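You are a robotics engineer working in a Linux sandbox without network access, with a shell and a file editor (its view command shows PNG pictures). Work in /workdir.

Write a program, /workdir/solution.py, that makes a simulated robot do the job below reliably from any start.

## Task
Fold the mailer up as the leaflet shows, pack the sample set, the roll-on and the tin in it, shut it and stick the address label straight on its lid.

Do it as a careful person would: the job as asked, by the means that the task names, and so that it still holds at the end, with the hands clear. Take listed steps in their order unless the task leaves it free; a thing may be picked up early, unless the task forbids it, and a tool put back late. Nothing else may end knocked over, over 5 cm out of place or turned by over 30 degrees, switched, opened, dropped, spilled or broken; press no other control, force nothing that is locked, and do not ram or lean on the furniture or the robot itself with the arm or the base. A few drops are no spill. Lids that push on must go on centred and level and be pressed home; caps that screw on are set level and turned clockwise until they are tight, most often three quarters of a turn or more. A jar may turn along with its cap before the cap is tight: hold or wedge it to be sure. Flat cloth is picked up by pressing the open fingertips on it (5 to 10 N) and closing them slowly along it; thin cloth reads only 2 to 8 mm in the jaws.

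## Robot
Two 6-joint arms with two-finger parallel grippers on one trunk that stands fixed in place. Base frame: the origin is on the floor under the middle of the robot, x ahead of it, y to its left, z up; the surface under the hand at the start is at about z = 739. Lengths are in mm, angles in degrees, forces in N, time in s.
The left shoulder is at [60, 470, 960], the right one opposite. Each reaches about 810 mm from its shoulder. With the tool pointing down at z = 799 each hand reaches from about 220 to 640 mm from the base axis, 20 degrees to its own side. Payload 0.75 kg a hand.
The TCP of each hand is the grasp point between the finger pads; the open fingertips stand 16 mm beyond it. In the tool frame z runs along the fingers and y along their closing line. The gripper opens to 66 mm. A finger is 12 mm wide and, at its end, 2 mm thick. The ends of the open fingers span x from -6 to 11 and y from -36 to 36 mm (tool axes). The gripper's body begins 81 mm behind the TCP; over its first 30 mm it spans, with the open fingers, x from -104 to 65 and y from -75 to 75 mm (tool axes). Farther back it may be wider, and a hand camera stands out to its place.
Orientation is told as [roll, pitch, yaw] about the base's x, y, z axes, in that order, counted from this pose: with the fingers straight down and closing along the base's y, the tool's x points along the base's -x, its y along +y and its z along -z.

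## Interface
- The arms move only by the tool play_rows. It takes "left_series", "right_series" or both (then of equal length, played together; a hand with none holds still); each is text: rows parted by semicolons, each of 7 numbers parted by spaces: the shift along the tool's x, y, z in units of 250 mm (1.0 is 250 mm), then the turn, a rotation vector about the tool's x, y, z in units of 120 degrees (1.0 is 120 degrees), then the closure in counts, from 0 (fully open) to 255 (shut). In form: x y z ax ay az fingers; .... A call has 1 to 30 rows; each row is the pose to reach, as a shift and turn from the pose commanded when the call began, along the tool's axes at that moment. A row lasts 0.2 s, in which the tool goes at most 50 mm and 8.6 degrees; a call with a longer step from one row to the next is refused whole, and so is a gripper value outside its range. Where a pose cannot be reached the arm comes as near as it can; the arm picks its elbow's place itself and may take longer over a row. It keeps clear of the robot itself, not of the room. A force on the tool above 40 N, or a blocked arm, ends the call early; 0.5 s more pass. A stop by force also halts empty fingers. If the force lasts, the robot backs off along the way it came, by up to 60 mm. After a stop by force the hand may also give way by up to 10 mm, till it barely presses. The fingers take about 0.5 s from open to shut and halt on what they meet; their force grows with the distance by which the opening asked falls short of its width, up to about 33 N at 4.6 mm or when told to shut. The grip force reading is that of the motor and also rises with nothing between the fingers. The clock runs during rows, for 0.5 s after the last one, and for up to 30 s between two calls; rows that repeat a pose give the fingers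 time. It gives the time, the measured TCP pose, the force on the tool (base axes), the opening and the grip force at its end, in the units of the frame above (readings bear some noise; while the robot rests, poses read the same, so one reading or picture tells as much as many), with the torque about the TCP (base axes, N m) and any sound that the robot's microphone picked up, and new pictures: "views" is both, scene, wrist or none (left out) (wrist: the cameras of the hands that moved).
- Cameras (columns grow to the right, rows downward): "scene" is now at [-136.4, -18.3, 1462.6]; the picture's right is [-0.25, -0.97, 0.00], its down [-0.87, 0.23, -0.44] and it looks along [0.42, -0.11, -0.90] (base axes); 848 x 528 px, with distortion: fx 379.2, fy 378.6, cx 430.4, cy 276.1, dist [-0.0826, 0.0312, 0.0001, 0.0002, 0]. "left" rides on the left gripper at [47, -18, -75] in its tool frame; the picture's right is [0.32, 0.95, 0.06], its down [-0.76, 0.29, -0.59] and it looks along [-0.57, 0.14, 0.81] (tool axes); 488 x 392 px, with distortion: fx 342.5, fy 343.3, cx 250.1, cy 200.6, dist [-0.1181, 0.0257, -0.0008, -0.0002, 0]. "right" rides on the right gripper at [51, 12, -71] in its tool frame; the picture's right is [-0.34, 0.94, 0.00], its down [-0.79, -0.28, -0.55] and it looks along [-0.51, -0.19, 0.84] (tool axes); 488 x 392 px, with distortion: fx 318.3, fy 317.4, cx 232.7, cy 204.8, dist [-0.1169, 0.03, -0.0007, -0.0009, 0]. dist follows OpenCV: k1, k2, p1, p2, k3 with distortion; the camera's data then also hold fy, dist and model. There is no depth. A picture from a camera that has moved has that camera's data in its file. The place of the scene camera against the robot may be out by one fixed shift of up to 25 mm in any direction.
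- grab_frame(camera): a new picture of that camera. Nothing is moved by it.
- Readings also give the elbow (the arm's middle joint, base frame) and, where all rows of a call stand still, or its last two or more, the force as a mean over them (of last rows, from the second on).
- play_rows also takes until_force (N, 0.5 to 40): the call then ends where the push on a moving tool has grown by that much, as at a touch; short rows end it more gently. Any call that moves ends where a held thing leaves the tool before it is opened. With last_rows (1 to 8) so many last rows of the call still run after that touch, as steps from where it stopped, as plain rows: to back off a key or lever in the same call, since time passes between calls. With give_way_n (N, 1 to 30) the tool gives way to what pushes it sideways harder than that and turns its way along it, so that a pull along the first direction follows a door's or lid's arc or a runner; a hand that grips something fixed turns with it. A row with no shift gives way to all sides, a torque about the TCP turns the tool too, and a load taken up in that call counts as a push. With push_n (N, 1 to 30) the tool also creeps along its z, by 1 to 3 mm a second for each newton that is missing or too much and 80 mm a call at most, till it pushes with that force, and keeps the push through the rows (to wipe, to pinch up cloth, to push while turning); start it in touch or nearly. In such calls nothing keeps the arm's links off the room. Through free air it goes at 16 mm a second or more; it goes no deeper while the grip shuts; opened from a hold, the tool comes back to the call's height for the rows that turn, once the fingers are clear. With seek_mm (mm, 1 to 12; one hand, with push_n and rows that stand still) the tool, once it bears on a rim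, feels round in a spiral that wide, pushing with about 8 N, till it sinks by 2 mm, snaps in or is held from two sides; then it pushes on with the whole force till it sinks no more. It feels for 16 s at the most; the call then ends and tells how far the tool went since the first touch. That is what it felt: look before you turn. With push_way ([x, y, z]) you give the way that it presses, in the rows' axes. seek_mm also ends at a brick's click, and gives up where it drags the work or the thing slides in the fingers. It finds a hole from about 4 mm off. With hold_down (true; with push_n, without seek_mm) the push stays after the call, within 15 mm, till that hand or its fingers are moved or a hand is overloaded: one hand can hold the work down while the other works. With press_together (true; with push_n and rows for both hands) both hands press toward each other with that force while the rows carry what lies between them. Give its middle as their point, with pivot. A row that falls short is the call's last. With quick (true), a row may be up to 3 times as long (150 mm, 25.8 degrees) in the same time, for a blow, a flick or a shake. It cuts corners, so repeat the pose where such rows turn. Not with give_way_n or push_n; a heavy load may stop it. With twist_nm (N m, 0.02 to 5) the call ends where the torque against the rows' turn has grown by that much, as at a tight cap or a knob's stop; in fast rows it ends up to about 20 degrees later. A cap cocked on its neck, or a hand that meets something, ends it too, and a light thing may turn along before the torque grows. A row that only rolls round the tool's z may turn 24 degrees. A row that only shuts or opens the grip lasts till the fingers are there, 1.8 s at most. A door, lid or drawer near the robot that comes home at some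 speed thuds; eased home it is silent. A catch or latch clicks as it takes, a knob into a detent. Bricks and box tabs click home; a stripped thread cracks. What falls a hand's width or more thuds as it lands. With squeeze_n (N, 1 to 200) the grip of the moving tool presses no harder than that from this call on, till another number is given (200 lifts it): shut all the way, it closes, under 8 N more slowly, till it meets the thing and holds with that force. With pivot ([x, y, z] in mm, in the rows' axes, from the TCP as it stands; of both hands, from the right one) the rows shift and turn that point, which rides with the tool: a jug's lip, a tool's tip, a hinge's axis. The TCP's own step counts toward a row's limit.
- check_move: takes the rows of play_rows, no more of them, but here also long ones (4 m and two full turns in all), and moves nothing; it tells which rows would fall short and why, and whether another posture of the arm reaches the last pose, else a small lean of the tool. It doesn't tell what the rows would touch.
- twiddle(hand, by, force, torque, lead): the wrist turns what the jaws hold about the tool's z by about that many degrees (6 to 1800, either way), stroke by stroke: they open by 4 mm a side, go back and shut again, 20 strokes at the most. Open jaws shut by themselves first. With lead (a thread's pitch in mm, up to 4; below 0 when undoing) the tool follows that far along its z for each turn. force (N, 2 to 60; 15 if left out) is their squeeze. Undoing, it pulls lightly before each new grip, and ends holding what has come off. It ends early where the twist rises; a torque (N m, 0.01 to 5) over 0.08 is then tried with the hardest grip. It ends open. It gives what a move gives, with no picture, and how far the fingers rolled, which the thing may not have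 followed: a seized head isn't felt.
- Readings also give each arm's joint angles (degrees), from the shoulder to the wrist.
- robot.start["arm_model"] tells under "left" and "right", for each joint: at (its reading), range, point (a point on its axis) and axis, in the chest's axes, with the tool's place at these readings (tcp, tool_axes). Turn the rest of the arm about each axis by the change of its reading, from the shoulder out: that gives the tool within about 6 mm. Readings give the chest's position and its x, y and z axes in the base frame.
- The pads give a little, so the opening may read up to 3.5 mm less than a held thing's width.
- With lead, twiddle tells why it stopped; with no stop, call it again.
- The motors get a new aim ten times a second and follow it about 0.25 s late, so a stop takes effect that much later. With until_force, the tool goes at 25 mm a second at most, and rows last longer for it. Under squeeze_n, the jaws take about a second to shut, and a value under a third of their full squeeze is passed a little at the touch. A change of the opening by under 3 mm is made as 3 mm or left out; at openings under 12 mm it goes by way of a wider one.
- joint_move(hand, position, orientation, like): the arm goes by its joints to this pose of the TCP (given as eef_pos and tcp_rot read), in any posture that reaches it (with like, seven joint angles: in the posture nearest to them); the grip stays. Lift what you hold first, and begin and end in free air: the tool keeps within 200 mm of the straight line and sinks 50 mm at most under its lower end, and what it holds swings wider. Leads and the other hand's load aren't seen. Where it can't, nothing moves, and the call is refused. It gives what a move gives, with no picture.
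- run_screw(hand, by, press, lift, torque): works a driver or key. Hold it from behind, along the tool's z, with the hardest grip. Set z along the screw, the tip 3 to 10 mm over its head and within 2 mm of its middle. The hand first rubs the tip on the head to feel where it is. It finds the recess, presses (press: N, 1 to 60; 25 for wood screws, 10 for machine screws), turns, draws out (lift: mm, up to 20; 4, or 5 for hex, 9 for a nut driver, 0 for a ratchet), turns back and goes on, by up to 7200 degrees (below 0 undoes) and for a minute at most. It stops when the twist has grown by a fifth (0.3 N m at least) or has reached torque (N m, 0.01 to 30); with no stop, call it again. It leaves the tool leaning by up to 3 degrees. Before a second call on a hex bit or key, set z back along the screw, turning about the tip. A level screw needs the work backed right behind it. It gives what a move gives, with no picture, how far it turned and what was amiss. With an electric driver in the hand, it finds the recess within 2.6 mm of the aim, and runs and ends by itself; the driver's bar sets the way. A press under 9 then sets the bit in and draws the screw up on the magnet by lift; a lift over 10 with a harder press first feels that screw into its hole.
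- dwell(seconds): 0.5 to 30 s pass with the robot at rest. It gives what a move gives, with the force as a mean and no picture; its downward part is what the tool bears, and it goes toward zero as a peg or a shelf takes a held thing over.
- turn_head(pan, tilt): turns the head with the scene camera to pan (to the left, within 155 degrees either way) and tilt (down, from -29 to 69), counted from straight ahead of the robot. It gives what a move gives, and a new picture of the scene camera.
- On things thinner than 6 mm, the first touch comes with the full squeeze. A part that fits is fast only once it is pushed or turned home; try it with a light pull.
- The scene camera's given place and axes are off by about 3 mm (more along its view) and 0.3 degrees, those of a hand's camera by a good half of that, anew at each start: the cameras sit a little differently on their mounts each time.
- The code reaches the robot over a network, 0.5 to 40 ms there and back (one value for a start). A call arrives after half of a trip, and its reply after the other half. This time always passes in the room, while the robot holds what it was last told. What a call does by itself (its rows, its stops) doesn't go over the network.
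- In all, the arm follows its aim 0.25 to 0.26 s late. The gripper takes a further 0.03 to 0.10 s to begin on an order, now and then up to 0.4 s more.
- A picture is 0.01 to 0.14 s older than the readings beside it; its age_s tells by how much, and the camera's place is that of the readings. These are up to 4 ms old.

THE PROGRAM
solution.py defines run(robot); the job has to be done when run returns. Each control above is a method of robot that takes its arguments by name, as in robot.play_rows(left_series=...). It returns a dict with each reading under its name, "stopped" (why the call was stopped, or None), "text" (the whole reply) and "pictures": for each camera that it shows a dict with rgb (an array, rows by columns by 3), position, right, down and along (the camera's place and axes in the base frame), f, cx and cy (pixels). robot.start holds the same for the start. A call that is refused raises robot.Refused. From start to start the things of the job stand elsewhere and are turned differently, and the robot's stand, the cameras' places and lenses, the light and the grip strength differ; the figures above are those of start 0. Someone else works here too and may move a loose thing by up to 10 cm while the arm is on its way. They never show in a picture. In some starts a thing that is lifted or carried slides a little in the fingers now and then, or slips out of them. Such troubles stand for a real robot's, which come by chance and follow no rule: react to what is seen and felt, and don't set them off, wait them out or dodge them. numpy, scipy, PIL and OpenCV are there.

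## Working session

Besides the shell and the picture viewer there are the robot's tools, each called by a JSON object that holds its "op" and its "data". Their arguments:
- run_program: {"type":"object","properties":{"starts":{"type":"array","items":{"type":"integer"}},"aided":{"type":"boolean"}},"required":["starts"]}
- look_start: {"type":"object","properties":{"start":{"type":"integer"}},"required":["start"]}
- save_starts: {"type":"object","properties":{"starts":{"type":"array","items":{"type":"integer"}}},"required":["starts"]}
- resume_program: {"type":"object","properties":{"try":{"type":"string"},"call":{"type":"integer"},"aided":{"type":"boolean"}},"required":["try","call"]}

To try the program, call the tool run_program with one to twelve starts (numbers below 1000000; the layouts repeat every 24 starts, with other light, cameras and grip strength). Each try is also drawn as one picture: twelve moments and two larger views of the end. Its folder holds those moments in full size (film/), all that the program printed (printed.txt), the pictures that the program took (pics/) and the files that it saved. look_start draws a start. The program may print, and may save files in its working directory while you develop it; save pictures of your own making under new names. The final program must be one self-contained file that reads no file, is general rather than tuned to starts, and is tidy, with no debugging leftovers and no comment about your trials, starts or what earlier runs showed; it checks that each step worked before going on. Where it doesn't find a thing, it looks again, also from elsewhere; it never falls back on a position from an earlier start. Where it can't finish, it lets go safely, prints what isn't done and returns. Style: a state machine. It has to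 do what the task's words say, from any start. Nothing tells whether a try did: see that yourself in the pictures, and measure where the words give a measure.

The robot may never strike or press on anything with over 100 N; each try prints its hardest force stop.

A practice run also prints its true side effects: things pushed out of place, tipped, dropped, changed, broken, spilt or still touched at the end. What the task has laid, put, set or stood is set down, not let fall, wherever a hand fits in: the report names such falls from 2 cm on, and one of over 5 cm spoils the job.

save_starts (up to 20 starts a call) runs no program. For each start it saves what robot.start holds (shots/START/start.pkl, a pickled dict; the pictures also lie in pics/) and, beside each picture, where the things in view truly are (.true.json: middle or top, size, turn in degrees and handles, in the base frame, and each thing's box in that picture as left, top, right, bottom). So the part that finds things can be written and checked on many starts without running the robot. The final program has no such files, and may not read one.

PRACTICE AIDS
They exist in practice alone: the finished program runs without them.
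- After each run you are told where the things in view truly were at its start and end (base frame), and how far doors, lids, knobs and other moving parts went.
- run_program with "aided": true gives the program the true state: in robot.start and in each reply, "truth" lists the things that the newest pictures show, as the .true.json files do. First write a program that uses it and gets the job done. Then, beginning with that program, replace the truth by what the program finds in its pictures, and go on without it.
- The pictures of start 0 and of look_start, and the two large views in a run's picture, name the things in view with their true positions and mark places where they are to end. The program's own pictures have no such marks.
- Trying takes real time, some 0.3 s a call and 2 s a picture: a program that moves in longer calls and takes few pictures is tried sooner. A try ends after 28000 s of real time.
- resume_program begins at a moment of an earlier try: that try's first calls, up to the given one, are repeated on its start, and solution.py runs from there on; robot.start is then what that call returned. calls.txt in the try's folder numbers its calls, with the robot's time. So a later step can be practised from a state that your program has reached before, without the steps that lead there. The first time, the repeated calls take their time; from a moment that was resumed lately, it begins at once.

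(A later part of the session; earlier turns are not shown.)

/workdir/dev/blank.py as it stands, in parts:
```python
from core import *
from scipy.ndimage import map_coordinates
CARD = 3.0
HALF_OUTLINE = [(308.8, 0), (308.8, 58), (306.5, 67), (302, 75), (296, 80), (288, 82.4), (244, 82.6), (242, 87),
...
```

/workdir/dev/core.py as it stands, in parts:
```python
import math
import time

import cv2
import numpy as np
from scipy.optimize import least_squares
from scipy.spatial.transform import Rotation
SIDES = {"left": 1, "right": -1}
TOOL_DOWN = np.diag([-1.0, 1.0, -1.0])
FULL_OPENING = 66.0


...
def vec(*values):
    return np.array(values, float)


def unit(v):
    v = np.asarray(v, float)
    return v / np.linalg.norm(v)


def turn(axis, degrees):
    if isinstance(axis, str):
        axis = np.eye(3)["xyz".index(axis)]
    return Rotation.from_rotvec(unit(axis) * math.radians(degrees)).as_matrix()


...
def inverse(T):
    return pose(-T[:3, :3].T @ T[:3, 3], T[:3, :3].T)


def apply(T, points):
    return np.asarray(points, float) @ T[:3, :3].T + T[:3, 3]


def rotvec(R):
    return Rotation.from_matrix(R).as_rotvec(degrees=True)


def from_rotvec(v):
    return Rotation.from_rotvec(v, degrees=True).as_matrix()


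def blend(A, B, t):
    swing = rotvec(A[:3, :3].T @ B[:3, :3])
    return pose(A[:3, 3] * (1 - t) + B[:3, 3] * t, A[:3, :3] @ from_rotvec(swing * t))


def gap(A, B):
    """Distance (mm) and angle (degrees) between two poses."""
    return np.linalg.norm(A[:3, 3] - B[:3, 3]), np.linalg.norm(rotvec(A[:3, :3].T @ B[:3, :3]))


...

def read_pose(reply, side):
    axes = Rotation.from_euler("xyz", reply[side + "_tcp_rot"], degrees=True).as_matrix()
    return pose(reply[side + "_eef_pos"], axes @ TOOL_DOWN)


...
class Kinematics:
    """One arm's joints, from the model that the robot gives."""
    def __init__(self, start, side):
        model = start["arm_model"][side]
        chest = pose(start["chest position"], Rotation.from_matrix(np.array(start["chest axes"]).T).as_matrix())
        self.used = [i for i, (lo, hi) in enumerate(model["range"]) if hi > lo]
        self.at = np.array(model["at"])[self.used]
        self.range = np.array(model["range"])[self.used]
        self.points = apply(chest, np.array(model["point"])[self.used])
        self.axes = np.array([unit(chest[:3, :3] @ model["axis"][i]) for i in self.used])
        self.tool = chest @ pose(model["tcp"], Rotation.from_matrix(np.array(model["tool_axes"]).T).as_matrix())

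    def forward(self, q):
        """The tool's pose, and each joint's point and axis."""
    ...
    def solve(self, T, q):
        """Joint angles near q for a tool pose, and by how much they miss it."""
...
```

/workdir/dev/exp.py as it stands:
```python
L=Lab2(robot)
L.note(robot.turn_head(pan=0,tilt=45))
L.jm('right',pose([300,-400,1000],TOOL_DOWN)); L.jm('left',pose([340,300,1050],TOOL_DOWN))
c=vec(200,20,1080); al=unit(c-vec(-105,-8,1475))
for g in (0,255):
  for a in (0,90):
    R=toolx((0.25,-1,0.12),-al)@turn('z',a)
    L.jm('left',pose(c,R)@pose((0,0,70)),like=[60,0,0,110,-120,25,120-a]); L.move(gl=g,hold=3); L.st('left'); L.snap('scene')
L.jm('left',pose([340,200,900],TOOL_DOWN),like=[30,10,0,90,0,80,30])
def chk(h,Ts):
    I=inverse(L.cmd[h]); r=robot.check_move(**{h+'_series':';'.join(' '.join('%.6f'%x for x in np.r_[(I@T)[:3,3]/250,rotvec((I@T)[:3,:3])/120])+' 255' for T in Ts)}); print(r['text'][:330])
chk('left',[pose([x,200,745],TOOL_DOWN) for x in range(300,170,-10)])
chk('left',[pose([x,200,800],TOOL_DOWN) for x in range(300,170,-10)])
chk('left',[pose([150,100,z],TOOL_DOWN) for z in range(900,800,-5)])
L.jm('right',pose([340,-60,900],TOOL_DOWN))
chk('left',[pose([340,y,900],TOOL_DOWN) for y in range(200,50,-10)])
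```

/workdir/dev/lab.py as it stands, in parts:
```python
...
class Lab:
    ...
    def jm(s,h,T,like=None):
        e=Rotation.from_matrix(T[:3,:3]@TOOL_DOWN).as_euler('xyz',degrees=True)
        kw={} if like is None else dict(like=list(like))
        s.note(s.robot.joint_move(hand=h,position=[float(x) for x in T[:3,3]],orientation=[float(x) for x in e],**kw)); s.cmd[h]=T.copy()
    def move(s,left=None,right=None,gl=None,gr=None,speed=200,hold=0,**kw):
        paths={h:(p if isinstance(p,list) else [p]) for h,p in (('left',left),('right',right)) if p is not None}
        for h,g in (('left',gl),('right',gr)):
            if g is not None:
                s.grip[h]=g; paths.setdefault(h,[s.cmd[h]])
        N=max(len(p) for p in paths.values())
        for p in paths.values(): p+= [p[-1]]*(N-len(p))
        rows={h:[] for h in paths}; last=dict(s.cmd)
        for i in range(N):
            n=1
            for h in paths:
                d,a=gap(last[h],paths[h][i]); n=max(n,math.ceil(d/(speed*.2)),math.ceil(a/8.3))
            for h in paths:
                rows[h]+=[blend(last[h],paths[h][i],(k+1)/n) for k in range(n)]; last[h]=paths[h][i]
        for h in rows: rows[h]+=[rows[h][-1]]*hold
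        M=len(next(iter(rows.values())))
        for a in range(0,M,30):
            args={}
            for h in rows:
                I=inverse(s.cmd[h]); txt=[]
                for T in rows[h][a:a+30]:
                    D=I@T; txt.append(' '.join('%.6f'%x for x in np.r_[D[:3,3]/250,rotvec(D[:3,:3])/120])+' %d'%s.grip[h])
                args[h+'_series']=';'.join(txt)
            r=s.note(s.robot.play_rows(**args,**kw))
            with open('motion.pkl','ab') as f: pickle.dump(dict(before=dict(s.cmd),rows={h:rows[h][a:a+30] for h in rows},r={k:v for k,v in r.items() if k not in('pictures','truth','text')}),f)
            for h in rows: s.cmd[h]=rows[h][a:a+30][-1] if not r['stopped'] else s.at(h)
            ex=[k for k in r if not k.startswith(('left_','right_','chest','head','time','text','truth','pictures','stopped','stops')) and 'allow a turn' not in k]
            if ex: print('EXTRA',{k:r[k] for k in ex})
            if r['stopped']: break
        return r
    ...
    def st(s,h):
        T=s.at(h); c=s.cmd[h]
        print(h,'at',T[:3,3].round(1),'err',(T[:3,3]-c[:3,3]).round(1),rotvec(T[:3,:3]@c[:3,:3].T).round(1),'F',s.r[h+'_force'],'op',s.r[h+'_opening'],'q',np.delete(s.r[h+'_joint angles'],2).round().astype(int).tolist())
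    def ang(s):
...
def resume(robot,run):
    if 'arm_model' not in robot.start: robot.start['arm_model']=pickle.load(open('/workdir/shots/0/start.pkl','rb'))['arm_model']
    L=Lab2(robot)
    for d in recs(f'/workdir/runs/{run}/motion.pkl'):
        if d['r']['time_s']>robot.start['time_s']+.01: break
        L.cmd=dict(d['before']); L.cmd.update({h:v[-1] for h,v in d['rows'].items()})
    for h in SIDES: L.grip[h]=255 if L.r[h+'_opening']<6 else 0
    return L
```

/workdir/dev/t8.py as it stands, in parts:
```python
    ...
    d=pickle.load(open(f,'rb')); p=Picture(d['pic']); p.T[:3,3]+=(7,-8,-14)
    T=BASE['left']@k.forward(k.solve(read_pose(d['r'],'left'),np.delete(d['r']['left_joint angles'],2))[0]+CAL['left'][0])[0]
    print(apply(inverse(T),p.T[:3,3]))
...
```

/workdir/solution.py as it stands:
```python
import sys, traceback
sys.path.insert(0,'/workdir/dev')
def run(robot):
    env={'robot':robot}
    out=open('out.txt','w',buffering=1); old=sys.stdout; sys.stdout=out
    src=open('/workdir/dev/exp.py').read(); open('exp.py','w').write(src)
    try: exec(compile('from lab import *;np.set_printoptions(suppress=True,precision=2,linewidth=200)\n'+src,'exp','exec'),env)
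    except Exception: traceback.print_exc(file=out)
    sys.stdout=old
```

View /workdir/pics/m.png

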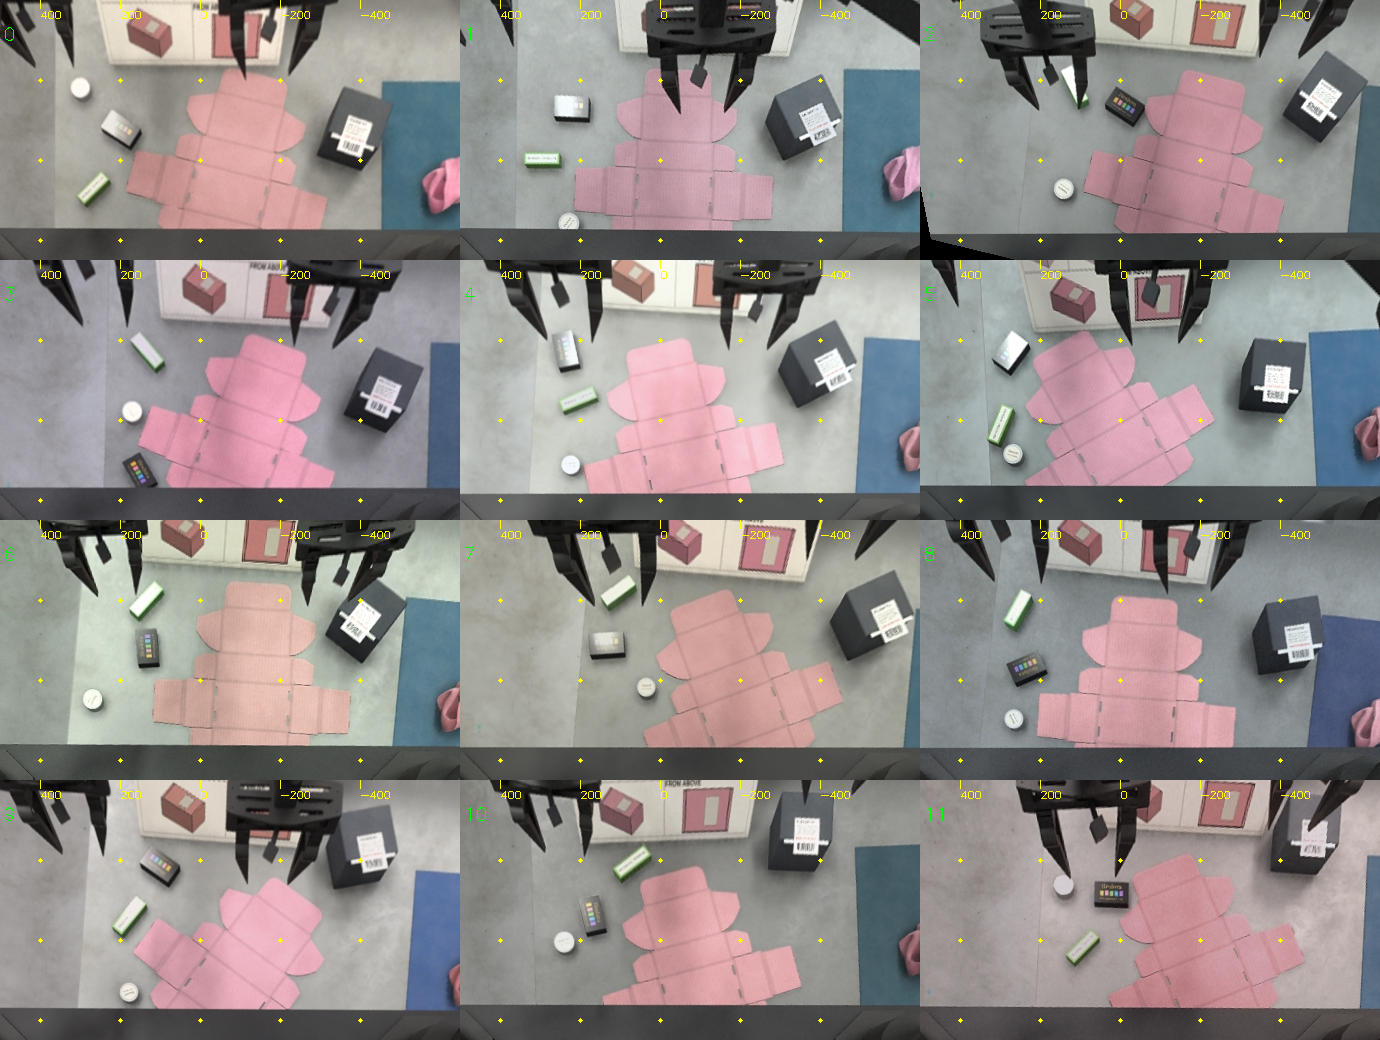

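```bash
cd /workdir; head -12 runs/011_start0/calls.txt | cut -c1-200; mkdir -p dev/src; cp dev/core.py dev/src/10_core.py
python3 - <<'E'
p='/workdir/dev/src/10_core.py'; s=open(p).read()
s=s.replace("import time\n","from dataclasses import dataclass, field, replace\n").replace("from scipy.optimize","from scipy.ndimage import map_coordinates\nfrom scipy.optimize")
s=s.replace('''FULL_OPENING = 66.0
''','''OTHER = {"left": "right", "right": "left"}
FULL_OPENING = 66.0
FINGERTIP = 16.0
''')
s=s.replace('''def read_pose''','''def sin(degrees):
    return math.sin(math.radians(degrees))


def cos(degrees):
    return math.cos(math.radians(degrees))


def heading(direction):
    return math.degrees(math.atan2(direction[1], direction[0]))


def steps(first, last, step):
    return np.linspace(first, last, max(2, math.ceil(abs(last - first) / step) + 1))


def read_pose''')
open(p,'w').write(s)
E
cat > dev/src/20_mailer.py <<'E'
# ---------------------------------------------------------------- the mailer's shape
# The mailer's own frame has its origin on the table under the middle of the floor,
# x toward the lid, y to the left and z up. Outlines are those of the flat blank.

CARD = 3.0


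@dataclass
class Panel:
    parent: str
    hinge: np.ndarray
    outward: np.ndarray
    outline: np.ndarray

    def swing(self, degrees):
        R = turn(np.cross(self.outward, (0, 0, 1)), degrees)
        return pose(self.hinge - R @ self.hinge, R)


def make_panels():
    def panel(parent, hinge, outward, outline, mirror=(1, 1)):
        outline = np.array(outline, float) * mirror
        if cv2.contourArea(outline.astype(np.float32), True) < 0:
            outline = outline[::-1]
        return Panel(parent, vec(*vec(*hinge) * mirror, CARD / 2), vec(*vec(*outward) * mirror, 0), outline)

    def across(half):
        return half + [(x, -y) for x, y in half[::-1]]

    def along(half):
        return half + [(-x, y) for x, y in half[::-1]]

    panels = {
        "floor": panel("", (0, 0), (1, 0), across([(-58.8, 98.3), (58.8, 98.3)])),
        "front wall": panel("floor", (-58.8, 0), (-1, 0), across([(-58.8, 95), (-129.8, 95)])),
        "back wall": panel("floor", (58.8, 0), (1, 0), across([(58.8, 95), (129.8, 95)])),
        "lid": panel("back wall", (129.8, 0), (1, 0), across([(129.8, 87), (244.3, 87)])),
        "tuck flap": panel("lid", (244.3, 0), (1, 0), across([(244.3, 82.4), (290, 82.4), (302.5, 75), (308.8, 61)])),
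    }
    ear = [(61.5, 95), (61.5, 150), (112, 150), (127, 123), (127.5, 95)]
    wing = [(242, 87), (216, 149), (181, 149), (166, 139.5), (153, 128.3), (142.7, 116.3), (134.5, 101), (131, 87)]
    for side, s in SIDES.items():
        for name, parent, start, half in (("outer wall", "floor", 98.3, [(60.3, 98.3), (60.3, 169.2)]),
                                          ("wall top", side + " outer wall", 169.2, [(56.5, 169.2), (56.5, 176)]),
                                          ("inner wall", side + " wall top", 176, [(56, 176), (54, 246)])):
            panels[f"{side} {name}"] = panel(parent, (0, start), (0, 1), along(half), (1, s))
        panels[side + " front ear"] = panel("front wall", (61.5, 95), (0, 1), ear, (-1, s))
        panels[side + " back ear"] = panel("back wall", (61.5, 95), (0, 1), ear, (1, s))
        panels[side + " lid wing"] = panel("lid", (198, 87), (0, 1), wing, (1, s))
    return panels


PANELS = make_panels()


@dataclass
class Mailer:
    """Where the mailer lies and how far each of its creases is folded."""

    place: np.ndarray
    folds: dict = field(default_factory=lambda: dict.fromkeys(PANELS, 0.0))

    def folded(self, changes):
        return Mailer(self.place, {**self.folds, **changes})

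    def frame(self, name):
        """Takes points of the flat blank to where this panel now has them."""
        panel = PANELS[name]
        return self.frame(panel.parent) @ panel.swing(self.folds[name]) if panel.parent else self.place
E
cat > dev/src/30_motion.py <<'E'
# ---------------------------------------------------------------- moving the arms

class Trouble(Exception):
    """A step did not work."""


@dataclass
class Way:
    """A pose of the TCP, with the opening of the jaws and the force that the tool is to exert there."""

    pose: np.ndarray
    opening: float = 0.0
    push: np.ndarray = field(default_factory=lambda: np.zeros(3))

    def carried(self, T):
        return Way(T @ self.pose, self.opening, T[:3, :3] @ self.push)

    def shifted(self, shift):
        return Way(pose(shift) @ self.pose, self.opening)

    def raised(self, height):
        return self.shifted((0, 0, height))

    def withdrawn(self, distance):
        return self.shifted(-distance * self.pose[:3, 2])

    def opened(self, opening):
        return replace(self, opening=opening)

    def pushing(self, force):
        return replace(self, push=np.array(force, float))

    def toward(self, other, t):
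        return Way(blend(self.pose, other.pose, t), self.opening + (other.opening - self.opening) * t,
                   self.push + (other.push - self.push) * t)


def attitude(spin=0.0, lean=0.0, toward=0.0):
    """Tool axes: pointing down, spun about the upright, the wrist then leant toward a compass heading."""
    return turn((-sin(toward), cos(toward), 0), lean) @ turn("z", spin) @ TOOL_DOWN


def fingertip_at(point, axes, opening=0.0, finger=0):
    """The way that puts the end of one finger's pad (-1, +1), or the middle between them (0), on a point."""
    return Way(pose(point, axes) @ pose((0, -finger * opening / 2, -FINGERTIP)), opening)


class Arm:
    """One arm. Aims are true poses over the table; commands lead them by the sag and friction of the joints."""

    SAG = vec(0, 0.28, 0.1, 0, 0, 0)
    SAG_PER_LEVER = vec(0, 3.15, 2.45, 3.0, 1.6, 0)
    FRICTION = vec(0.32, 0.02, 0.36, 0.3, 0.2, 0.35)
    FRICTION_PER_LEVER = vec(0, 1.8, 0.75, 0, 0, 0)
    GIVE = vec(0.8, 0.2, 0.28, 0.7, 1.0, 5.0)

    def __init__(self, start, side):
        self.side = side
        self.joints = Kinematics(start, side)
        self.footing = np.eye(4)
        self.offsets = np.zeros(6)
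        self.camera_fix = np.eye(4)
        self.read(start)
        self.command = self.reading
        self.aim = Way(self.reading, self.opening)

    def read(self, reply):
        self.reading = read_pose(reply, self.side)
        self.q = self.joints.solve(self.reading, np.array(reply[self.side + "_joint angles"])[self.joints.used])[0]
        self.force = np.array(reply[self.side + "_force"])
        self.opening = reply[self.side + "_opening"]

    @property
    def pose(self):
        return self.footing @ self.joints.forward(self.q + self.offsets)[0]

    @property
    def lag(self):
        return self.pose[:3, 3] - self.aim.pose[:3, 3]

    def angles_for(self, T, near):
        q, miss = self.joints.solve(inverse(self.footing) @ T, near + self.offsets)
        return q - self.offsets, miss

    def lead(self, q, push):
        """How far the command has to lead each joint to stand at q, and how much more to move it."""
        tool, points, axes = self.joints.forward(q)
        speeds = np.cross(axes, tool[:3, 3] - points) / 1000
        wrist = np.cross(axes, points[4] - points)[:, 2] / 1000 * (np.arange(6) < 3)
        lever = (wrist + speeds[:, 2]) / 2
        return (self.SAG + self.SAG_PER_LEVER * lever + self.GIVE * (speeds @ push),
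                self.FRICTION + self.FRICTION_PER_LEVER * np.abs(lever))

    def commands(self, ways):
        q = self.q
        lead, friction = self.lead(q, self.aim.push)
        sense = np.clip((self.joints.solve(self.command, q)[0] - lead - q) / friction, -1, 1)
        before = self.angles_for(self.aim.pose, q)[0] + lead
        commands = []
        for way in ways:
            q, miss = self.angles_for(way.pose, q)
            if miss > 2:
                raise Trouble(f"the {self.side} arm does not reach {way.pose[:3, 3].round()}")
            lead, friction = self.lead(q, way.push)
            sense = np.clip(sense + (q + lead - before) / 0.12, -1, 1)
            before = q + lead
            low, high = self.joints.range.T
            commands.append(self.joints.forward(np.clip(before + friction * sense, low + 1, high - 1))[0])
        return commands

    def posture_for(self, ways):
        """The joint angles at the first of these ways from which all of them are followed with the most room."""
        best = (-np.inf, None)
        for wrist in ((0, 50, 0), (0, 50, 120), (0, 50, -120), (0, -40, 0), (0, -40, 120), (0, -40, -120)):
            q = first = self.angles_for(ways[0].pose, vec(45, 35, 85, *wrist))[0]
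            room = 20.0
            for way in in_rows({self.side: ways}, {self.side: ways[0]}, 400, 20)[self.side]:
                previous, (q, miss) = q, self.angles_for(way.pose, q)
                low, high = self.joints.range.T
                room = min(room, (q - low).min() - miss, (high - q).min() - miss, 80 - np.abs(q - previous).max())
            if room > 1:
                best = max(best, (room - np.abs(first - self.q).max() / 40, first), key=lambda entry: entry[0])
        if best[1] is None:
            raise Trouble(f"the {self.side} arm has no posture for {ways[-1].pose[:3, 3].round()}")
        return best[1]


def in_rows(paths, starts, speed, swing=6.5):
    """Cuts the paths of one or both hands, way by way in step, into rows of 0.2 s."""
    rows = {side: [] for side in paths}
    last = dict(starts)
    for i in range(max(map(len, paths.values()))):
        goal = {side: path[min(i, len(path) - 1)] for side, path in paths.items()}
        count = 1
        for side in paths:
            distance, angle = gap(last[side].pose, goal[side].pose)
            count = max(count, math.ceil(distance / (0.2 * speed) - 0.01), math.ceil(angle / swing - 0.01))
        for side in paths:
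            rows[side] += [last[side].toward(goal[side], (k + 1) / count) for k in range(count)]
        last = goal
    return rows


class Rig:
    """Both arms, and the calls that move them."""

    def __init__(self, robot):
        self.robot = robot
        self.arms = {side: Arm(robot.start, side) for side in SIDES}
        self.reply = robot.start

    def call(self, control, **arguments):
        try:
            self.reply = getattr(self.robot, control)(**arguments)
        except self.robot.Refused as refusal:
            raise Trouble(f"{control} was refused: {refusal}") from None
        for side, arm in self.arms.items():
            if side + "_eef_pos" in self.reply:
                arm.read(self.reply)
        return self.reply

    def wait(self, seconds):
        self.call("dwell", seconds=seconds)

    def move(self, side, *ways, speed=160, **options):
        self.move_both({side: ways}, speed, **options)

    def move_both(self, paths, speed=160, **options):
        aims = in_rows(paths, {side: self.arms[side].aim for side in paths}, speed)
        commands = {side: [Way(T, way.opening) for T, way in zip(self.arms[side].commands(ways), ways)]
                    for side, ways in aims.items()}
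        starts = {side: Way(self.arms[side].command, self.arms[side].aim.opening) for side in paths}
        rows = in_rows(commands, starts, 240, 8.4)
        for first in range(0, len(rows[next(iter(rows))]), 30):
            self.play({side: ways[first:first + 30] for side, ways in rows.items()}, options)
        for side, ways in aims.items():
            self.arms[side].aim = ways[-1]

    def play(self, rows, options):
        series = {}
        for side, ways in rows.items():
            lines = []
            for way in ways:
                step = inverse(self.arms[side].command) @ way.pose
                numbers = np.r_[step[:3, 3] / 250, rotvec(step[:3, :3]) / 120]
                closure = round(255 * (1 - np.clip(way.opening / FULL_OPENING, 0, 1)))
                lines.append(" ".join(f"{number:.6f}" for number in numbers) + f" {closure}")
            series[side + "_series"] = ";".join(lines)
        reply = self.call("play_rows", **series, **options)
        stopped = reply["stopped"] or next((key for key in reply if "out of reach" in key), None)
        for side, ways in rows.items():
            arm = self.arms[side]
            arm.command = arm.reading if stopped else ways[-1].pose
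            arm.aim = Way(arm.pose, ways[-1].opening)
        if stopped:
            raise Trouble(f"the move was stopped: {stopped}")

    def swing(self, side, ways):
        """Goes through free air to the first of these ways, in a posture that suits all of them."""
        arm = self.arms[side]
        q = arm.posture_for(ways)
        q = q + arm.lead(q, np.zeros(3))[0]
        command = arm.joints.forward(q)[0]
        like = np.zeros(7)
        like[arm.joints.used] = q
        orientation = Rotation.from_matrix(command[:3, :3] @ TOOL_DOWN).as_euler("xyz", degrees=True)
        reply = self.call("joint_move", hand=side, position=command[:3, 3].tolist(), orientation=orientation.tolist(),
                          like=like.tolist())
        if reply["stopped"]:
            arm.command, arm.aim = arm.reading, Way(arm.pose, arm.aim.opening)
            raise Trouble(f"the move was stopped: {reply['stopped']}")
        arm.command, arm.aim = command, Way(ways[0].pose, arm.aim.opening)
E
cat > dev/build.py <<'E'
import glob,sys
def text(): return '\n\n'.join(open(f).read().rstrip('\n')+'\n' for f in sorted(glob.glob('/workdir/dev/src/[0-9]*.py')))
def load(env,d='/workdir/dev/src'):
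    for f in sorted(glob.glob(d+'/[0-9]*.py')): exec(compile(open(f).read(),f,'exec'),env)
if __name__=='__main__': open('/workdir/solution.py','w').write(text())
E
cat > dev/S.py <<'E'
import build
build.load(globals())
np.set_printoptions(suppress=True,precision=1,linewidth=200)
E
cat > dev/sim.py <<'E'
# my own rough physics stand-in, for designing motions (development only)
from S import *
import mujoco, pickle, copy
from scipy.spatial import ConvexHull
ST=pickle.load(open('/workdir/shots/0/start.pkl','rb')); TZ=739.0
def boxv(x0,x1,y0,y1,z0,z1): return [(x,y,z) for x in (x0,x1) for y in (y0,y1) for z in (z0,z1)]
FING=[(x,y,16) for x in (-6,6) for y in (0,2)]+[(-14,0,-12),(13,0,-12)]+[(-29,y,-50) for y in (5,21)]+[(24,y,-48) for y in (5,25)]+[(x,y,-75) for x in (-20,15) for y in (6,25)]
def hand(s): return {'rail':boxv(-22,17,-75,75,-97,-73),'rail2':boxv(-36,0,-50,50,-97,-85),'motor':boxv(-40,10,-22,22,-135,-97),'d405':boxv(-117,-40,-23,23,-135,-95),'cam':boxv(38,68,-s*13-15,-s*13+15,-95,-70),'wrist':boxv(-30,30,-30,30,-220,-135)}
def S_(v): return ' '.join('%.6f'%x for x in np.ravel(v))
def quat(R): return S_(Rotation.from_matrix(R).as_quat()[[3,0,1,2]])
def short(n): return ''.join(w[0] for w in n.split()) if ' ' in n else n
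class Fake:
    class Refused(Exception): pass
    def __init__(s,place=(315,-80,0),folds={},spring=1.0,kc=2.0e-5,mu=.5,mut=.5,muf=1.0,items=(),feeder=(440,-350,0),neg=-60,err=0,seed=0):
        s.kin={h:Kinematics(ST,h) for h in SIDES}; s.arm={h:Arm(ST,h) for h in SIDES}; s.spring=spring; s.G={}; meshes=[]; acts=[]; rng=np.random.default_rng(seed)
        def geom(name,v,col,extra=''):
            v=np.array(v,float); s.G[name]=(v,col); meshes.append(f'<mesh name="{name}" vertex="{S_(v/1000)}"/>')
            return f'<geom name="{name}" type="mesh" mesh="{name}" {extra}/>'
        w=f'<geom name="table" type="plane" size="2 2 .1" friction="{mut}" contype="1" conaffinity="0"/>'
        w+=geom('deck',boxv(-100,183,-400,400,70,94),(70,70,70),'contype="1" conaffinity="0"')+geom('leaflet',[(645+z*.4+d,y,z) for z in (0,250) for y in (-300,150) for d in (0,5)],(200,220,230),'contype="1" conaffinity="0"')
        w+=geom('feeder',apply(pose((*feeder[:2],0),turn('z',feeder[2])),boxv(-58,58,-55,55,0,73)),(50,50,50),'contype="1" conaffinity="0"')
        for h,k in s.kin.items():
            bit=2 if h=='left' else 4; ct=f'contype="{bit}" conaffinity="{15-bit}" mass="0.01" friction="{muf} .005" condim="4"'; b=''
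            e=rng.normal(0,err,3)*(1,1,.6)
            for j in range(6):
                kp=57.3/Arm.GIVE[j]
                b+=f'<body name="{h}{j}" gravcomp="1" pos="{S_((vec(0,0,-TZ)+e)/1000*(j==0))}"><inertial pos="{S_(k.points[j]/1000)}" mass=".05" diaginertia="1e-4 1e-4 1e-4"/><joint name="{h}{j}" pos="{S_(k.points[j]/1000)}" axis="{S_(k.axes[j])}" ref="{k.at[j]}" damping="{kp*.07}" armature="{kp*.001}" frictionloss="1" solimpfriction=".999 .9999 .001"/>'
                acts.append(f'<position name="{h}{j}" joint="{h}{j}" kp="{kp}"/>')
                if j==2:
                    d=unit(k.points[4]-k.points[2]); n=np.cross(d,k.axes[2]); b+=geom(h[0].upper()+'.fore',[p+a*22*k.axes[2]+c*22*n for p in (k.points[2],k.points[4]) for a in (1,-1) for c in (1,-1)],(90,90,90),ct)
            b+=f'<body name="{h}tool" gravcomp="1" pos="{S_(k.tool[:3,3]/1000)}" quat="{quat(k.tool[:3,:3])}">'
            for n,v in hand(SIDES[h]).items(): b+=geom(h[0].upper()+'.'+n,v,(130,100,80) if h=='left' else (80,120,90),ct)
            for f in (1,-1):
                b+=f'<body gravcomp="1"><joint name="{h}f{f}" type="slide" axis="0 {f} 0" damping="300" armature="1" range="0 .033"/>'+geom(h[0].upper()+'.f'+'+-'[f<0],np.array(FING)*(1,f,1),(170,130,100) if h=='left' else (100,160,110),ct)+'</body>'
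                acts.append(f'<position name="{h}f{f}" joint="{h}f{f}" kp="14300" forcerange="-33 33"/>')
            w+=b+'</body>'*7
        def body(n):
            p=PANELS[n]; o=p.outline.copy()
            if 'inner' in n: o[:,1]=np.clip(o[:,1],-244.8,244.8)
            if p.parent:
                d=(o-p.hinge[:2])@p.outward[:2]; o+=np.outer(np.maximum(0,1.5-d),p.outward[:2])
            for c,pc in PANELS.items():
                if pc.parent==n: d=(o-pc.hinge[:2])@pc.outward[:2]; o-=np.outer(np.maximum(0,d+(1.5 if 'wall top' in n else 0)),pc.outward[:2])
            a=cv2.contourArea(p.outline.astype(np.float32)); t=np.cross(p.outward,(0,0,1)); L=np.ptp(p.outline@t[:2])
            j=f'<joint name="{n}" pos="{S_(p.hinge/1000)}" axis="{S_(t)}" stiffness="{kc*L*57.3}" damping="{kc*L*57.3*.04}" armature="2e-5" range="{neg} 178"/>' if p.parent else '<freejoint name="floor"/>'
            return f'<body name="{n}">'+j+geom(short(n),[(x,y,z) for x,y in o for z in (0,3)],(170,150,240),f'contype="8" conaffinity="15" mass="{a*4.5e-7}" friction="{mu}"')+''.join(body(c) for c,pc in PANELS.items() if pc.parent==n)+'</body>'
        w+=body('floor')
        for n,(x,y,a),(l,b,hh) in items:
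            v=boxv(-l/2,l/2,-b/2,b/2,0,hh) if l!=b else [(l/2*cos(t),l/2*sin(t),z) for t in range(0,360,15) for z in (0,hh)]
            w+=f'<body name="{n}" pos="{x/1000} {y/1000} .0031" euler="0 0 {a}"><freejoint/>'+geom(n,v,(90,200,200),'contype="8" conaffinity="15" mass=".04" friction=".5"')+'</body>'
        eq=''.join(f'<joint joint1="{h}f1" joint2="{h}f-1" solref=".004 1"/>' for h in SIDES)+''.join(f'<joint name="{h}{n}" joint1="{h} {n}" polycoef="1.5708 0 0 0 0" active="false" solref=".004 1" solimp=".99 .999 .001"/>' for h in SIDES for n in ('outer wall','wall top','inner wall'))
        s.m=m=mujoco.MjModel.from_xml_string(f'<mujoco><option timestep=".001" integrator="implicitfast" cone="elliptic" impratio="10"/><default><geom solref=".003 1" solimp=".98 .995 .001"/></default><asset>{"".join(meshes)}</asset><worldbody>{w}</worldbody><equality>{eq}</equality><actuator>{"".join(acts)}</actuator></mujoco>')
        s.d=d=mujoco.MjData(m); s.N=[n for n in PANELS if n!='floor']; s.ja=np.array([m.joint(n).qposadr[0] for n in s.N])
        d.joint('floor').qpos=[place[0]/1000,place[1]/1000,0,cos(place[2]/2),0,0,sin(place[2]/2)]
        s.rest=np.array([folds.get(n,0.) for n in s.N],float); d.qpos[s.ja]=np.radians(s.rest)
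        s.qa={h:np.array([m.joint(f'{h}{j}').qposadr[0] for j in range(6)]) for h in SIDES}; s.qc={}; s.op={h:66. for h in SIDES}; s.cmd={}
        for h in SIDES: s.qc[h]=vec(40,5,95,0,80,40); d.qpos[s.qa[h]]=np.radians(s.qc[h]); d.joint(h+'f1').qpos=d.joint(h+'f-1').qpos=.033; s.cmd[h]=s.kin[h].forward(s.qc[h])[0]
        s.touch={}; s.film=[]; s.sound=''; s.qlog={h:[] for h in SIDES}; s.run({},.5); s.start={**{k:ST[k] for k in ('arm_model','chest position','chest axes')},**s.reply()}
    def run(s,goal,T):
        m,d=s.m,s.d; n=max(1,round(T/.02)); q0=dict(s.qc); lead={}
        for h in SIDES:
            lead[h],fr=s.arm[h].lead(goal.get(h,s.qc[h]),np.zeros(3)); m.dof_frictionloss[s.qa[h]]=fr/Arm.GIVE*.9; s.qlog[h].append(s.qc[h])
        for i in range(n):
            for k,h in enumerate(SIDES):
                if h in goal: s.qc[h]=q0[h]+(goal[h]-q0[h])*(i+1)/n
                d.ctrl[k*8:k*8+6]=np.radians(s.qc[h]-lead[h]); d.ctrl[k*8+6:k*8+8]=s.op[h]/2000 if s.op[h]>0 else -.003
            A=np.degrees(d.qpos[s.ja]); e=A-s.rest; sg=np.sign(e); back=np.maximum(s.rest*sg,0)
            s.rest+=sg*np.maximum(0,abs(e)-s.spring*(15+.8*back))*.2; e=A-s.rest
            s.rest+=sg*np.maximum(0,abs(e)-s.spring*(17+.47*back))*.02/4; m.qpos_spring[s.ja]=np.radians(s.rest)
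            M=Mailer(np.eye(4),dict(zip(s.N,A)))
            for h,sg in SIDES.items():
                if M.folds[h+' inner wall']>60 and not d.eq_active[m.equality(h+'wall top').id] and np.linalg.norm(apply(M.frame(h+' inner wall'),(0,sg*246,1.5))-(0,sg*91.5,2.5))<2.5:
                    for n_ in ('outer wall','wall top','inner wall'): d.eq_active[m.equality(h+n_).id]=1
                    s.sound='click'
            mujoco.mj_step(m,d,20); f=np.zeros(6); now={}
            for ci in range(d.ncon):
                c=d.contact[ci]; a,b=sorted((m.geom(c.geom1).name,m.geom(c.geom2).name))
                if '.' in a or {a,b}&{'deck','leaflet','feeder'}: mujoco.mj_contactForce(m,d,ci,f); now[a+':'+b]=now.get(a+':'+b,0)+f[0]
            for k,v in now.items(): s.touch[k]=max(s.touch.get(k,0),v)
            if i%10==9: s.film.append((d.time,d.qpos.copy()))
    def force(s,h):
        q=np.degrees(s.d.qpos[s.qa[h]]); T,P,A=s.kin[h].forward(q); J=np.hstack([np.cross(A,T[:3,3]-P)/1000,A]); k=8*(h=='right')
        return -np.linalg.solve(J.T@J+1e-5*np.eye(6),J.T@s.d.actuator_force[k:k+6])[:3]
    def mailer(s):
        q=s.d.joint('floor').qpos; return Mailer(pose(q[:3]*1000,Rotation.from_quat(q[[4,5,6,3]]).as_matrix()),{'floor':0,**dict(zip(s.N,np.degrees(s.d.qpos[s.ja])))})
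    def reply(s,stopped=None):
        r={'time_s':round(s.d.time,1),'stopped':stopped,'text':s.sound}; s.sound=''
        for h in SIDES:
            q=np.degrees(s.d.qpos[s.qa[h]]); T=s.kin[h].forward(q)[0]
            r.update({h+'_eef_pos':T[:3,3],h+'_tcp_rot':Rotation.from_matrix(T[:3,:3]@TOOL_DOWN).as_euler('xyz',degrees=True),h+'_joint angles':np.insert(q,2,0),h+'_force':s.force(h),h+'_opening':float(s.d.joint(h+'f1').qpos[0]+s.d.joint(h+'f-1').qpos[0])*1000})
        return r
    def play_rows(s,squeeze_n=None,**kw):
        rows={h:np.array([r.split() for r in kw[h+'_series'].split(';')],float) for h in SIDES if h+'_series' in kw}; c0=dict(s.cmd)
        for h in rows:
            if squeeze_n: k=8*(h=='right')+6; s.m.actuator_forcerange[k:k+2,0]=-min(33,squeeze_n)
        for i in range(len(next(iter(rows.values())))):
            g={}; T=.2
            for h,r in rows.items():
                c=c0[h]@pose(r[i,:3]*250,from_rotvec(r[i,3:6]*120)); dd,da=gap(c,s.cmd[h]); assert dd<50.1 and da<8.61,(dd,da); s.cmd[h]=c
                g[h]=s.kin[h].solve(c,s.qc[h])[0]; op=66*(1-r[i,6]/255); T=max(T,abs(g[h]-s.qc[h]).max()/90,abs(op-s.op[h])/110*(dd<.1)); s.op[h]=op
            s.run(g,T)
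            if any(np.linalg.norm(s.force(h))>40 for h in rows):
                for h in rows: s.qc[h]=np.degrees(s.d.qpos[s.qa[h]]); s.cmd[h]=s.kin[h].forward(s.qc[h])[0]
                return s.reply('force')
        s.run({},.5); return s.reply()
    def joint_move(s,hand,position,orientation,like):
        c=pose(position,Rotation.from_euler('xyz',orientation,degrees=True).as_matrix()@TOOL_DOWN); q=s.kin[hand].solve(c,np.delete(like,2))[0]; s.cmd[hand]=c
        s.run({hand:q},max(.4,abs(q-s.qc[hand]).max()/60)); s.run({},.5); return s.reply()
    def dwell(s,seconds): s.run({},seconds); return s.reply()
    def turn_head(s,**k): return s.reply()
    def draw(s,qpos,az=180,el=35,size=(400,300),scale=.7,centre=None):
        d=mujoco.MjData(s.m); d.qpos[:]=qpos; mujoco.mj_kinematics(s.m,d); W,H=size
        c=d.body('floor').xpos*1000+(0,0,70) if centre is None else d.body('floor').xpos*1000+centre; f=-vec(cos(az)*cos(el),sin(az)*cos(el),sin(el)); r=vec(-sin(az),cos(az),0); V=np.array([r,np.cross(f,r),f])
        im=np.full((H,W,3),235,np.uint8); zb=np.full((H,W),1e9); ids=np.zeros((H,W),np.int32); yy,xx=np.mgrid[:H,:W]
        for gi,(n,(v,col)) in enumerate(s.G.items()):
            if n in('deck','leaflet') and el<60 and abs(f[0])>.5 and (f[0]>0)==(n=='deck'): continue
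            b=d.body(s.m.geom(n).bodyid[0]); p=((v@b.xmat.reshape(3,3).T+b.xpos*1000)-c)@V.T*scale+(W/2,H/2,0); hull=ConvexHull(p)
            for t,e in zip(hull.simplices,hull.equations):
                if e[2]>-.02: continue
                x0,y0=np.maximum(np.floor(p[t,:2].min(0)).astype(int),0); x1,y1=np.minimum(np.ceil(p[t,:2].max(0)).astype(int)+1,(W,H))
                if x1<=x0 or y1<=y0: continue
                M=np.zeros((y1-y0,x1-x0),np.uint8); cv2.fillConvexPoly(M,((p[t,:2]-(x0,y0))*16).astype(np.int32),1,shift=4); sl=np.s_[y0:y1,x0:x1]
                z=np.clip(-(e[0]*xx[sl]+e[1]*yy[sl]+e[3])/e[2],p[t,2].min(),p[t,2].max()); k=(M>0)&(z<zb[sl]); zb[sl][k]=z[k]; im[sl][k]=np.array(col)*(.65+.35*abs(e[:3]@unit((.4,.6,.7)))); ids[sl][k]=gi+1
        im[(ids!=np.roll(ids,1,0))|(ids!=np.roll(ids,1,1))]//=2
        return im
    def sheet(s,times,views=((180,35),),cols=4,**kw):
        ims=[]
        for t in times:
            tt,q=min(s.film,key=lambda f:abs(f[0]-t))
            for az,el in views: im=s.draw(q,az,el,**kw); cv2.putText(im,'%.1f'%tt,(3,14),0,.5,(0,0,0)); im[0]=im[:,0]=0; ims.append(im)
        while len(ims)%cols: ims.append(ims[0]*0)
        cv2.imwrite('/workdir/pics/m.png',np.vstack([np.hstack(ims[i:i+cols]) for i in range(0,len(ims),cols)]))
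def show(M):
    P=M.place; return '(%.0f %.0f %.0f y%.1f t%.0f) '%(*P[:3,3],heading(P[:3,0]),np.degrees(np.arccos(min(1,P[2,2]))))+' '.join('%s:%.0f'%(short(n),a) for n,a in M.folds.items() if abs(a)>1.5)
E
cd dev; time python3 -c "
from sim import *
f=Fake(folds={'back wall':90,'front wall':90,'left front ear':80,'right back ear':60,'left inner wall':40})
import time; t=time.time(); f.dwell(5); print(time.time()-t,show(f.mailer())); f.sheet([5],((180,35),(90,0),(180,89),(130,30)))"
```

```text
1 1.8 s turn_head
2 3.5 s joint_move
3 4.5 s joint_move
4 7.8 s joint_move
5 9.1 s play_rows
6 9.1 s grab_frame
7 11.1 s joint_move
8 12.4 s play_rows
9 12.4 s grab_frame
10 14.3 s joint_move
11 16.0 s play_rows
12 16.0 s grab_frame
0.42669129371643066 (315 -80 -0 y0.0 t0) fw:90 bw:90 liw:40 lfe:80 rbe:60
real	0m1.697s
user	0m1.421s
sys	0m0.205s
```

View /workdir/pics/m.png

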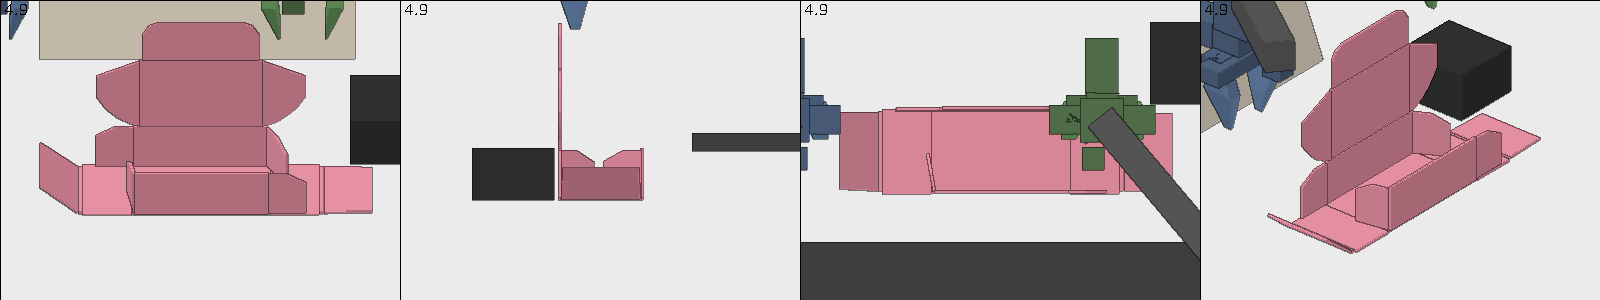

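```bash
cd /workdir/dev; cat > src/60_hands.py <<'E'
# ---------------------------------------------------------------- handwork on the mailer

class Handwork:
    """The motions that fold the mailer. Ways are drawn up in the mailer's frame."""

    def __init__(self, rig, eyes):
        self.rig = rig
        self.arms = rig.arms
        self.eyes = eyes

    @property
    def mailer(self):
        return self.eyes.mailer

    def tip(self, point, axes, opening=0.0, finger=0):
        return fingertip_at(point, axes, opening, finger).carried(self.mailer.place)

    def station(self, side, way):
        """The same attitude at the hand's waiting place, where it has room to turn."""
        return Way(pose((340, -60 + SIDES[side] * 250, 210), way.pose[:3, :3]), way.opening)

    def prepare(self, side, *ways):
        self.rig.swing(side, [self.station(side, ways[0]), *ways])

    def leave(self, side, *ways):
        last = ways[-1] if ways else self.arms[side].aim
        self.rig.move(side, *ways, self.station(side, last))

    def hold_down(self, side, point, axes, force=16):
        way = self.tip((*point, CARD), axes)
        self.prepare(side, way.raised(100), way)
        self.rig.move(side, way.raised(100), way.raised(8), way, way.pushing((0, 0, -force)))

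    def let_up(self, side):
        way = self.arms[side].aim
        self.leave(side, way.raised(5), way.raised(100))

    def crank_ways(self, name, edge, spin, angle):
        """The way of one open finger that lifts a flat flap by its edge, by friction."""
        panel = PANELS[name]
        outward = heading(panel.outward)
        finger = int(np.sign(attitude(spin)[:, 1] @ panel.outward))
        inward = -self.mailer.place[:3, :3] @ panel.outward

        def way(degrees, beyond):
            point = apply(panel.swing(degrees), vec(*edge, 0) + panel.outward * beyond)
            return self.tip(point, attitude(spin, np.interp(degrees, (0, 10, 45), (15, 18, 42)), outward), FULL_OPENING, finger)

        return way(0, 7), [way(degrees, -4).pushing(2 * inward) for degrees in steps(0, angle, 4)]

    def crank(self, side, outside, arc):
        arm = self.arms[side]
        self.rig.move(side, outside.raised(60), outside.raised(8), outside, outside.pushing((0, 0, -10)))
        table = pose((0, 0, arm.lag[2]))
        outside, arc = outside.carried(table), [way.carried(table) for way in arc]
        self.rig.move(side, outside.pushing((0, 0, -1)), arc[0].pushing(arc[0].push + (0, 0, -1)), speed=12)
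        self.rig.move(side, *arc[1:], speed=30)

    def pinch_way(self, mailer, name, point, spin, opening=0.0):
        """The fingers on both faces of a panel, pointing at its crease, with their ends on a point of the blank."""
        axes = attitude(spin, 90, heading(PANELS[name].outward))
        return fingertip_at((*point, CARD / 2), axes, opening).carried(mailer.frame(name))

    def raise_back_wall(self):
        wing = "left lid wing"

        def grip(back, lid, bend, opening=0.0):
            return self.pinch_way(self.mailer.folded({"back wall": back, "lid": lid, wing: bend}), wing, (198, 124), 0, opening)

        self.hold_down("right", (198, 0), attitude(0, 30, -120))
        outside, arc = self.crank_ways(wing, (198, 149), 0, 48)
        lift = [grip(back, 0, np.interp(back, (0, 60), (50, 10))) for back in steps(0, 95, 6)]
        over = [grip(back, 0, np.interp(back, (95, 140), (10, 0))) for back in steps(95, 140, 6)]
        self.prepare("left", outside, arc[-1], *lift, *over)
        self.crank("left", outside, arc)
        self.rig.move("left", grip(0, 0, 50, 8), speed=40)
        self.rig.move("left", lift[0])
        self.rig.move("right", self.arms["right"].aim.raised(30))
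        way = self.tip((0, -40, CARD), attitude(180, 35, -100))
        self.let_up("right")
        self.hold_down("right", (10, -40), attitude(90, 35, -100))
        self.rig.move("left", *lift, speed=80)
        self.let_up("right")
        self.rig.move("left", *over, speed=80)
E
cat > harness.py <<'E'
# tracing and truth stand-ins (development only)
from S import *
import sys, pickle
def short(n): return ''.join(w[0] for w in n.split()) if ' ' in n else n
def show(M):
    P=M.place; return '(%.0f %.0f %.0f y%.1f t%.0f) '%(*P[:3,3],heading(P[:3,0]),np.degrees(np.arccos(min(1,P[2,2]))))+' '.join('%s:%.0f'%(short(n),a) for n,a in M.folds.items() if abs(a)>1.5)
def iv(v): return ','.join('%.0f'%x for x in np.round(v)+0.)
class TRig(Rig):
    def __init__(s,robot):
        s.n=0; s.truth={}; s.tz=None; s.last={}; s.quiet=False; s.local=hasattr(robot,'mailer'); super().__init__(robot); s.note(robot.start)
    def note(s,r):
        for t in r.get('truth',[]): s.truth[t['name']]=t
        if s.tz is None and 'mailer' in s.truth: s.tz=s.truth['mailer']['centre'][2]-1.5
    def real(s):
        if s.local: return s.robot.mailer()
        m=s.truth['mailer']; M=Mailer(pose(vec(*m['centre'])-(0,0,s.tz+1.5),turn('z',m['yaw']+90)@turn('x',m['tilt'])))
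        for n,t in s.truth.items():
            if 'now' in t and n[7:] in PANELS: M.folds[n[7:]]=t['now']
        return M
    def call(s,c,**a):
        r=super().call(c,**a); s.n+=1; s.note(r)
        if s.quiet or c=='grab_frame': return r
        f=sys._getframe(1)
        while '30_motion' in f.f_code.co_filename: f=f.f_back
        o='%d %.0fs %s:%d'%(s.n,r.get('time_s',0),f.f_code.co_name,f.f_lineno); M=s.real() if s.local or 'mailer' in s.truth else None
        for h,arm in s.arms.items():
            if h+'_series' in a: s.pend.append(h)
        if M is not None:
            now={'place':show(M).split(')')[0]+')',**{short(n):'%s:%.0f'%(short(n),round(v)+0.) for n,v in M.folds.items()}}
            o+=' '+' '.join(v for k,v in now.items() if s.last.get(k,k+':0')!=v); s.last=now
        if s.local: o+=' | '+' '.join('%s=%.0f'%kv for kv in s.robot.touch.items() if kv[1]>.05)+' '+r['text']; s.robot.touch={}
        else:
            ex={k:r[k] for k in r if not k.startswith(('left_','right_','chest','head','time','text','truth','pictures','stops','stopped')) and 'allow a turn' not in k}
            if ex: o+=' '+str(ex)
        if r.get('stopped'): o+=' STOPPED '+r['stopped']
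        if c=='joint_move': o+=' q '+iv(s.arms[a['hand']].q)
        print('\n'+o,end=''); return r
    pend=[]
    def move_both(s,paths,*a,**k):
        try: super().move_both(paths,*a,**k)
        finally:
            if not s.quiet:
                for h in paths: arm=s.arms[h]; print(' [%s lag %s F %s o%.0f]'%(h[0].upper(),iv(arm.lag),iv(arm.force),arm.opening),end='')
class TrueEyes:
    def __init__(s,rig): s.rig=rig; s.k=0; s.observe()
    def observe(s,*a,**k):
        if not s.rig.local: s.snap('scene')
        M=s.rig.real(); M.place=pose((*M.place[:2,3],0),turn('z',heading(M.place[:3,0]))); s.mailer=M; return M
    def snap(s,cam):
        d=s.rig.call('grab_frame',camera=cam)['pictures'][cam]; n='k_%03d_%s'%(s.rig.n,cam)
        pickle.dump(dict(pic=d,cam=cam,truth=dict(s.rig.truth),arms={h:dict(pose=a.pose,reading=a.reading,q=a.q,opening=a.opening) for h,a in s.rig.arms.items()}),open(n+'.pkl','wb')); cv2.imwrite(n+'.png',d['rgb'][...,::-1])
def start0(rig):
    CAL={'left':(vec(-0.18,0.24,-0.24,0.61,0.76,0.56),vec(-1.88,0.2,-2.5,0.37,-0.06,0.04)),'right':(vec(-0.07,-0.62,0.73,-1.3,1.73,-1.97),vec(-3.71,-6.01,1.76,0.14,-0.09,-0.05))}
    B0=pose([309,-64,739.3],turn('z',-14))
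    for h,c in CAL.items(): a=rig.arms[h]; a.offsets=c[0]; a.footing=pose((0,0,-739.3))@B0@inverse(B0@pose(c[1][:3],from_rotvec(c[1][3:]))); a.aim=Way(a.pose,a.opening)
def local(**k):
    import sim
    f=sim.Fake(**k); rig=TRig(f)
    for a in rig.arms.values(): a.footing=pose((0,0,-sim.TZ)); a.aim=Way(a.pose,66)
    return f,rig,Handwork(rig,TrueEyes(rig))
def qrange(f):
    for h in SIDES: q=np.array(f.qlog[h]); print('\n',h,q.min(0).round(),q.max(0).round(),'min|j5|',abs(q[:,4]).min().round(),end='')
E
cat > l1.py <<'E'
from harness import *
f,rig,H=local()
try: H.raise_back_wall()
except Trouble as e: print(e)
qrange(f); f.sheet(np.linspace(8,f.d.time,12),((150,30),))
E
python3 l1.py
```

```text
1 2s prepare:23 (315 -80 -0 y-0.0 t0) |   q 18,-15,133,30,43,-1
2 2s move_both:40  |   STOPPED force [R lag 0,0,0 F -49,-28,15 o60]the move was stopped: force

 left [40.  5. 95.  0. 80. 40.] [40.  5. 95.  0. 80. 40.] min|j5| 80.0
 right [ 18. -16.  95.   0.  42.  -1.] [ 40.   5. 133.  30.  80.  40.] min|j5| 42.0
```

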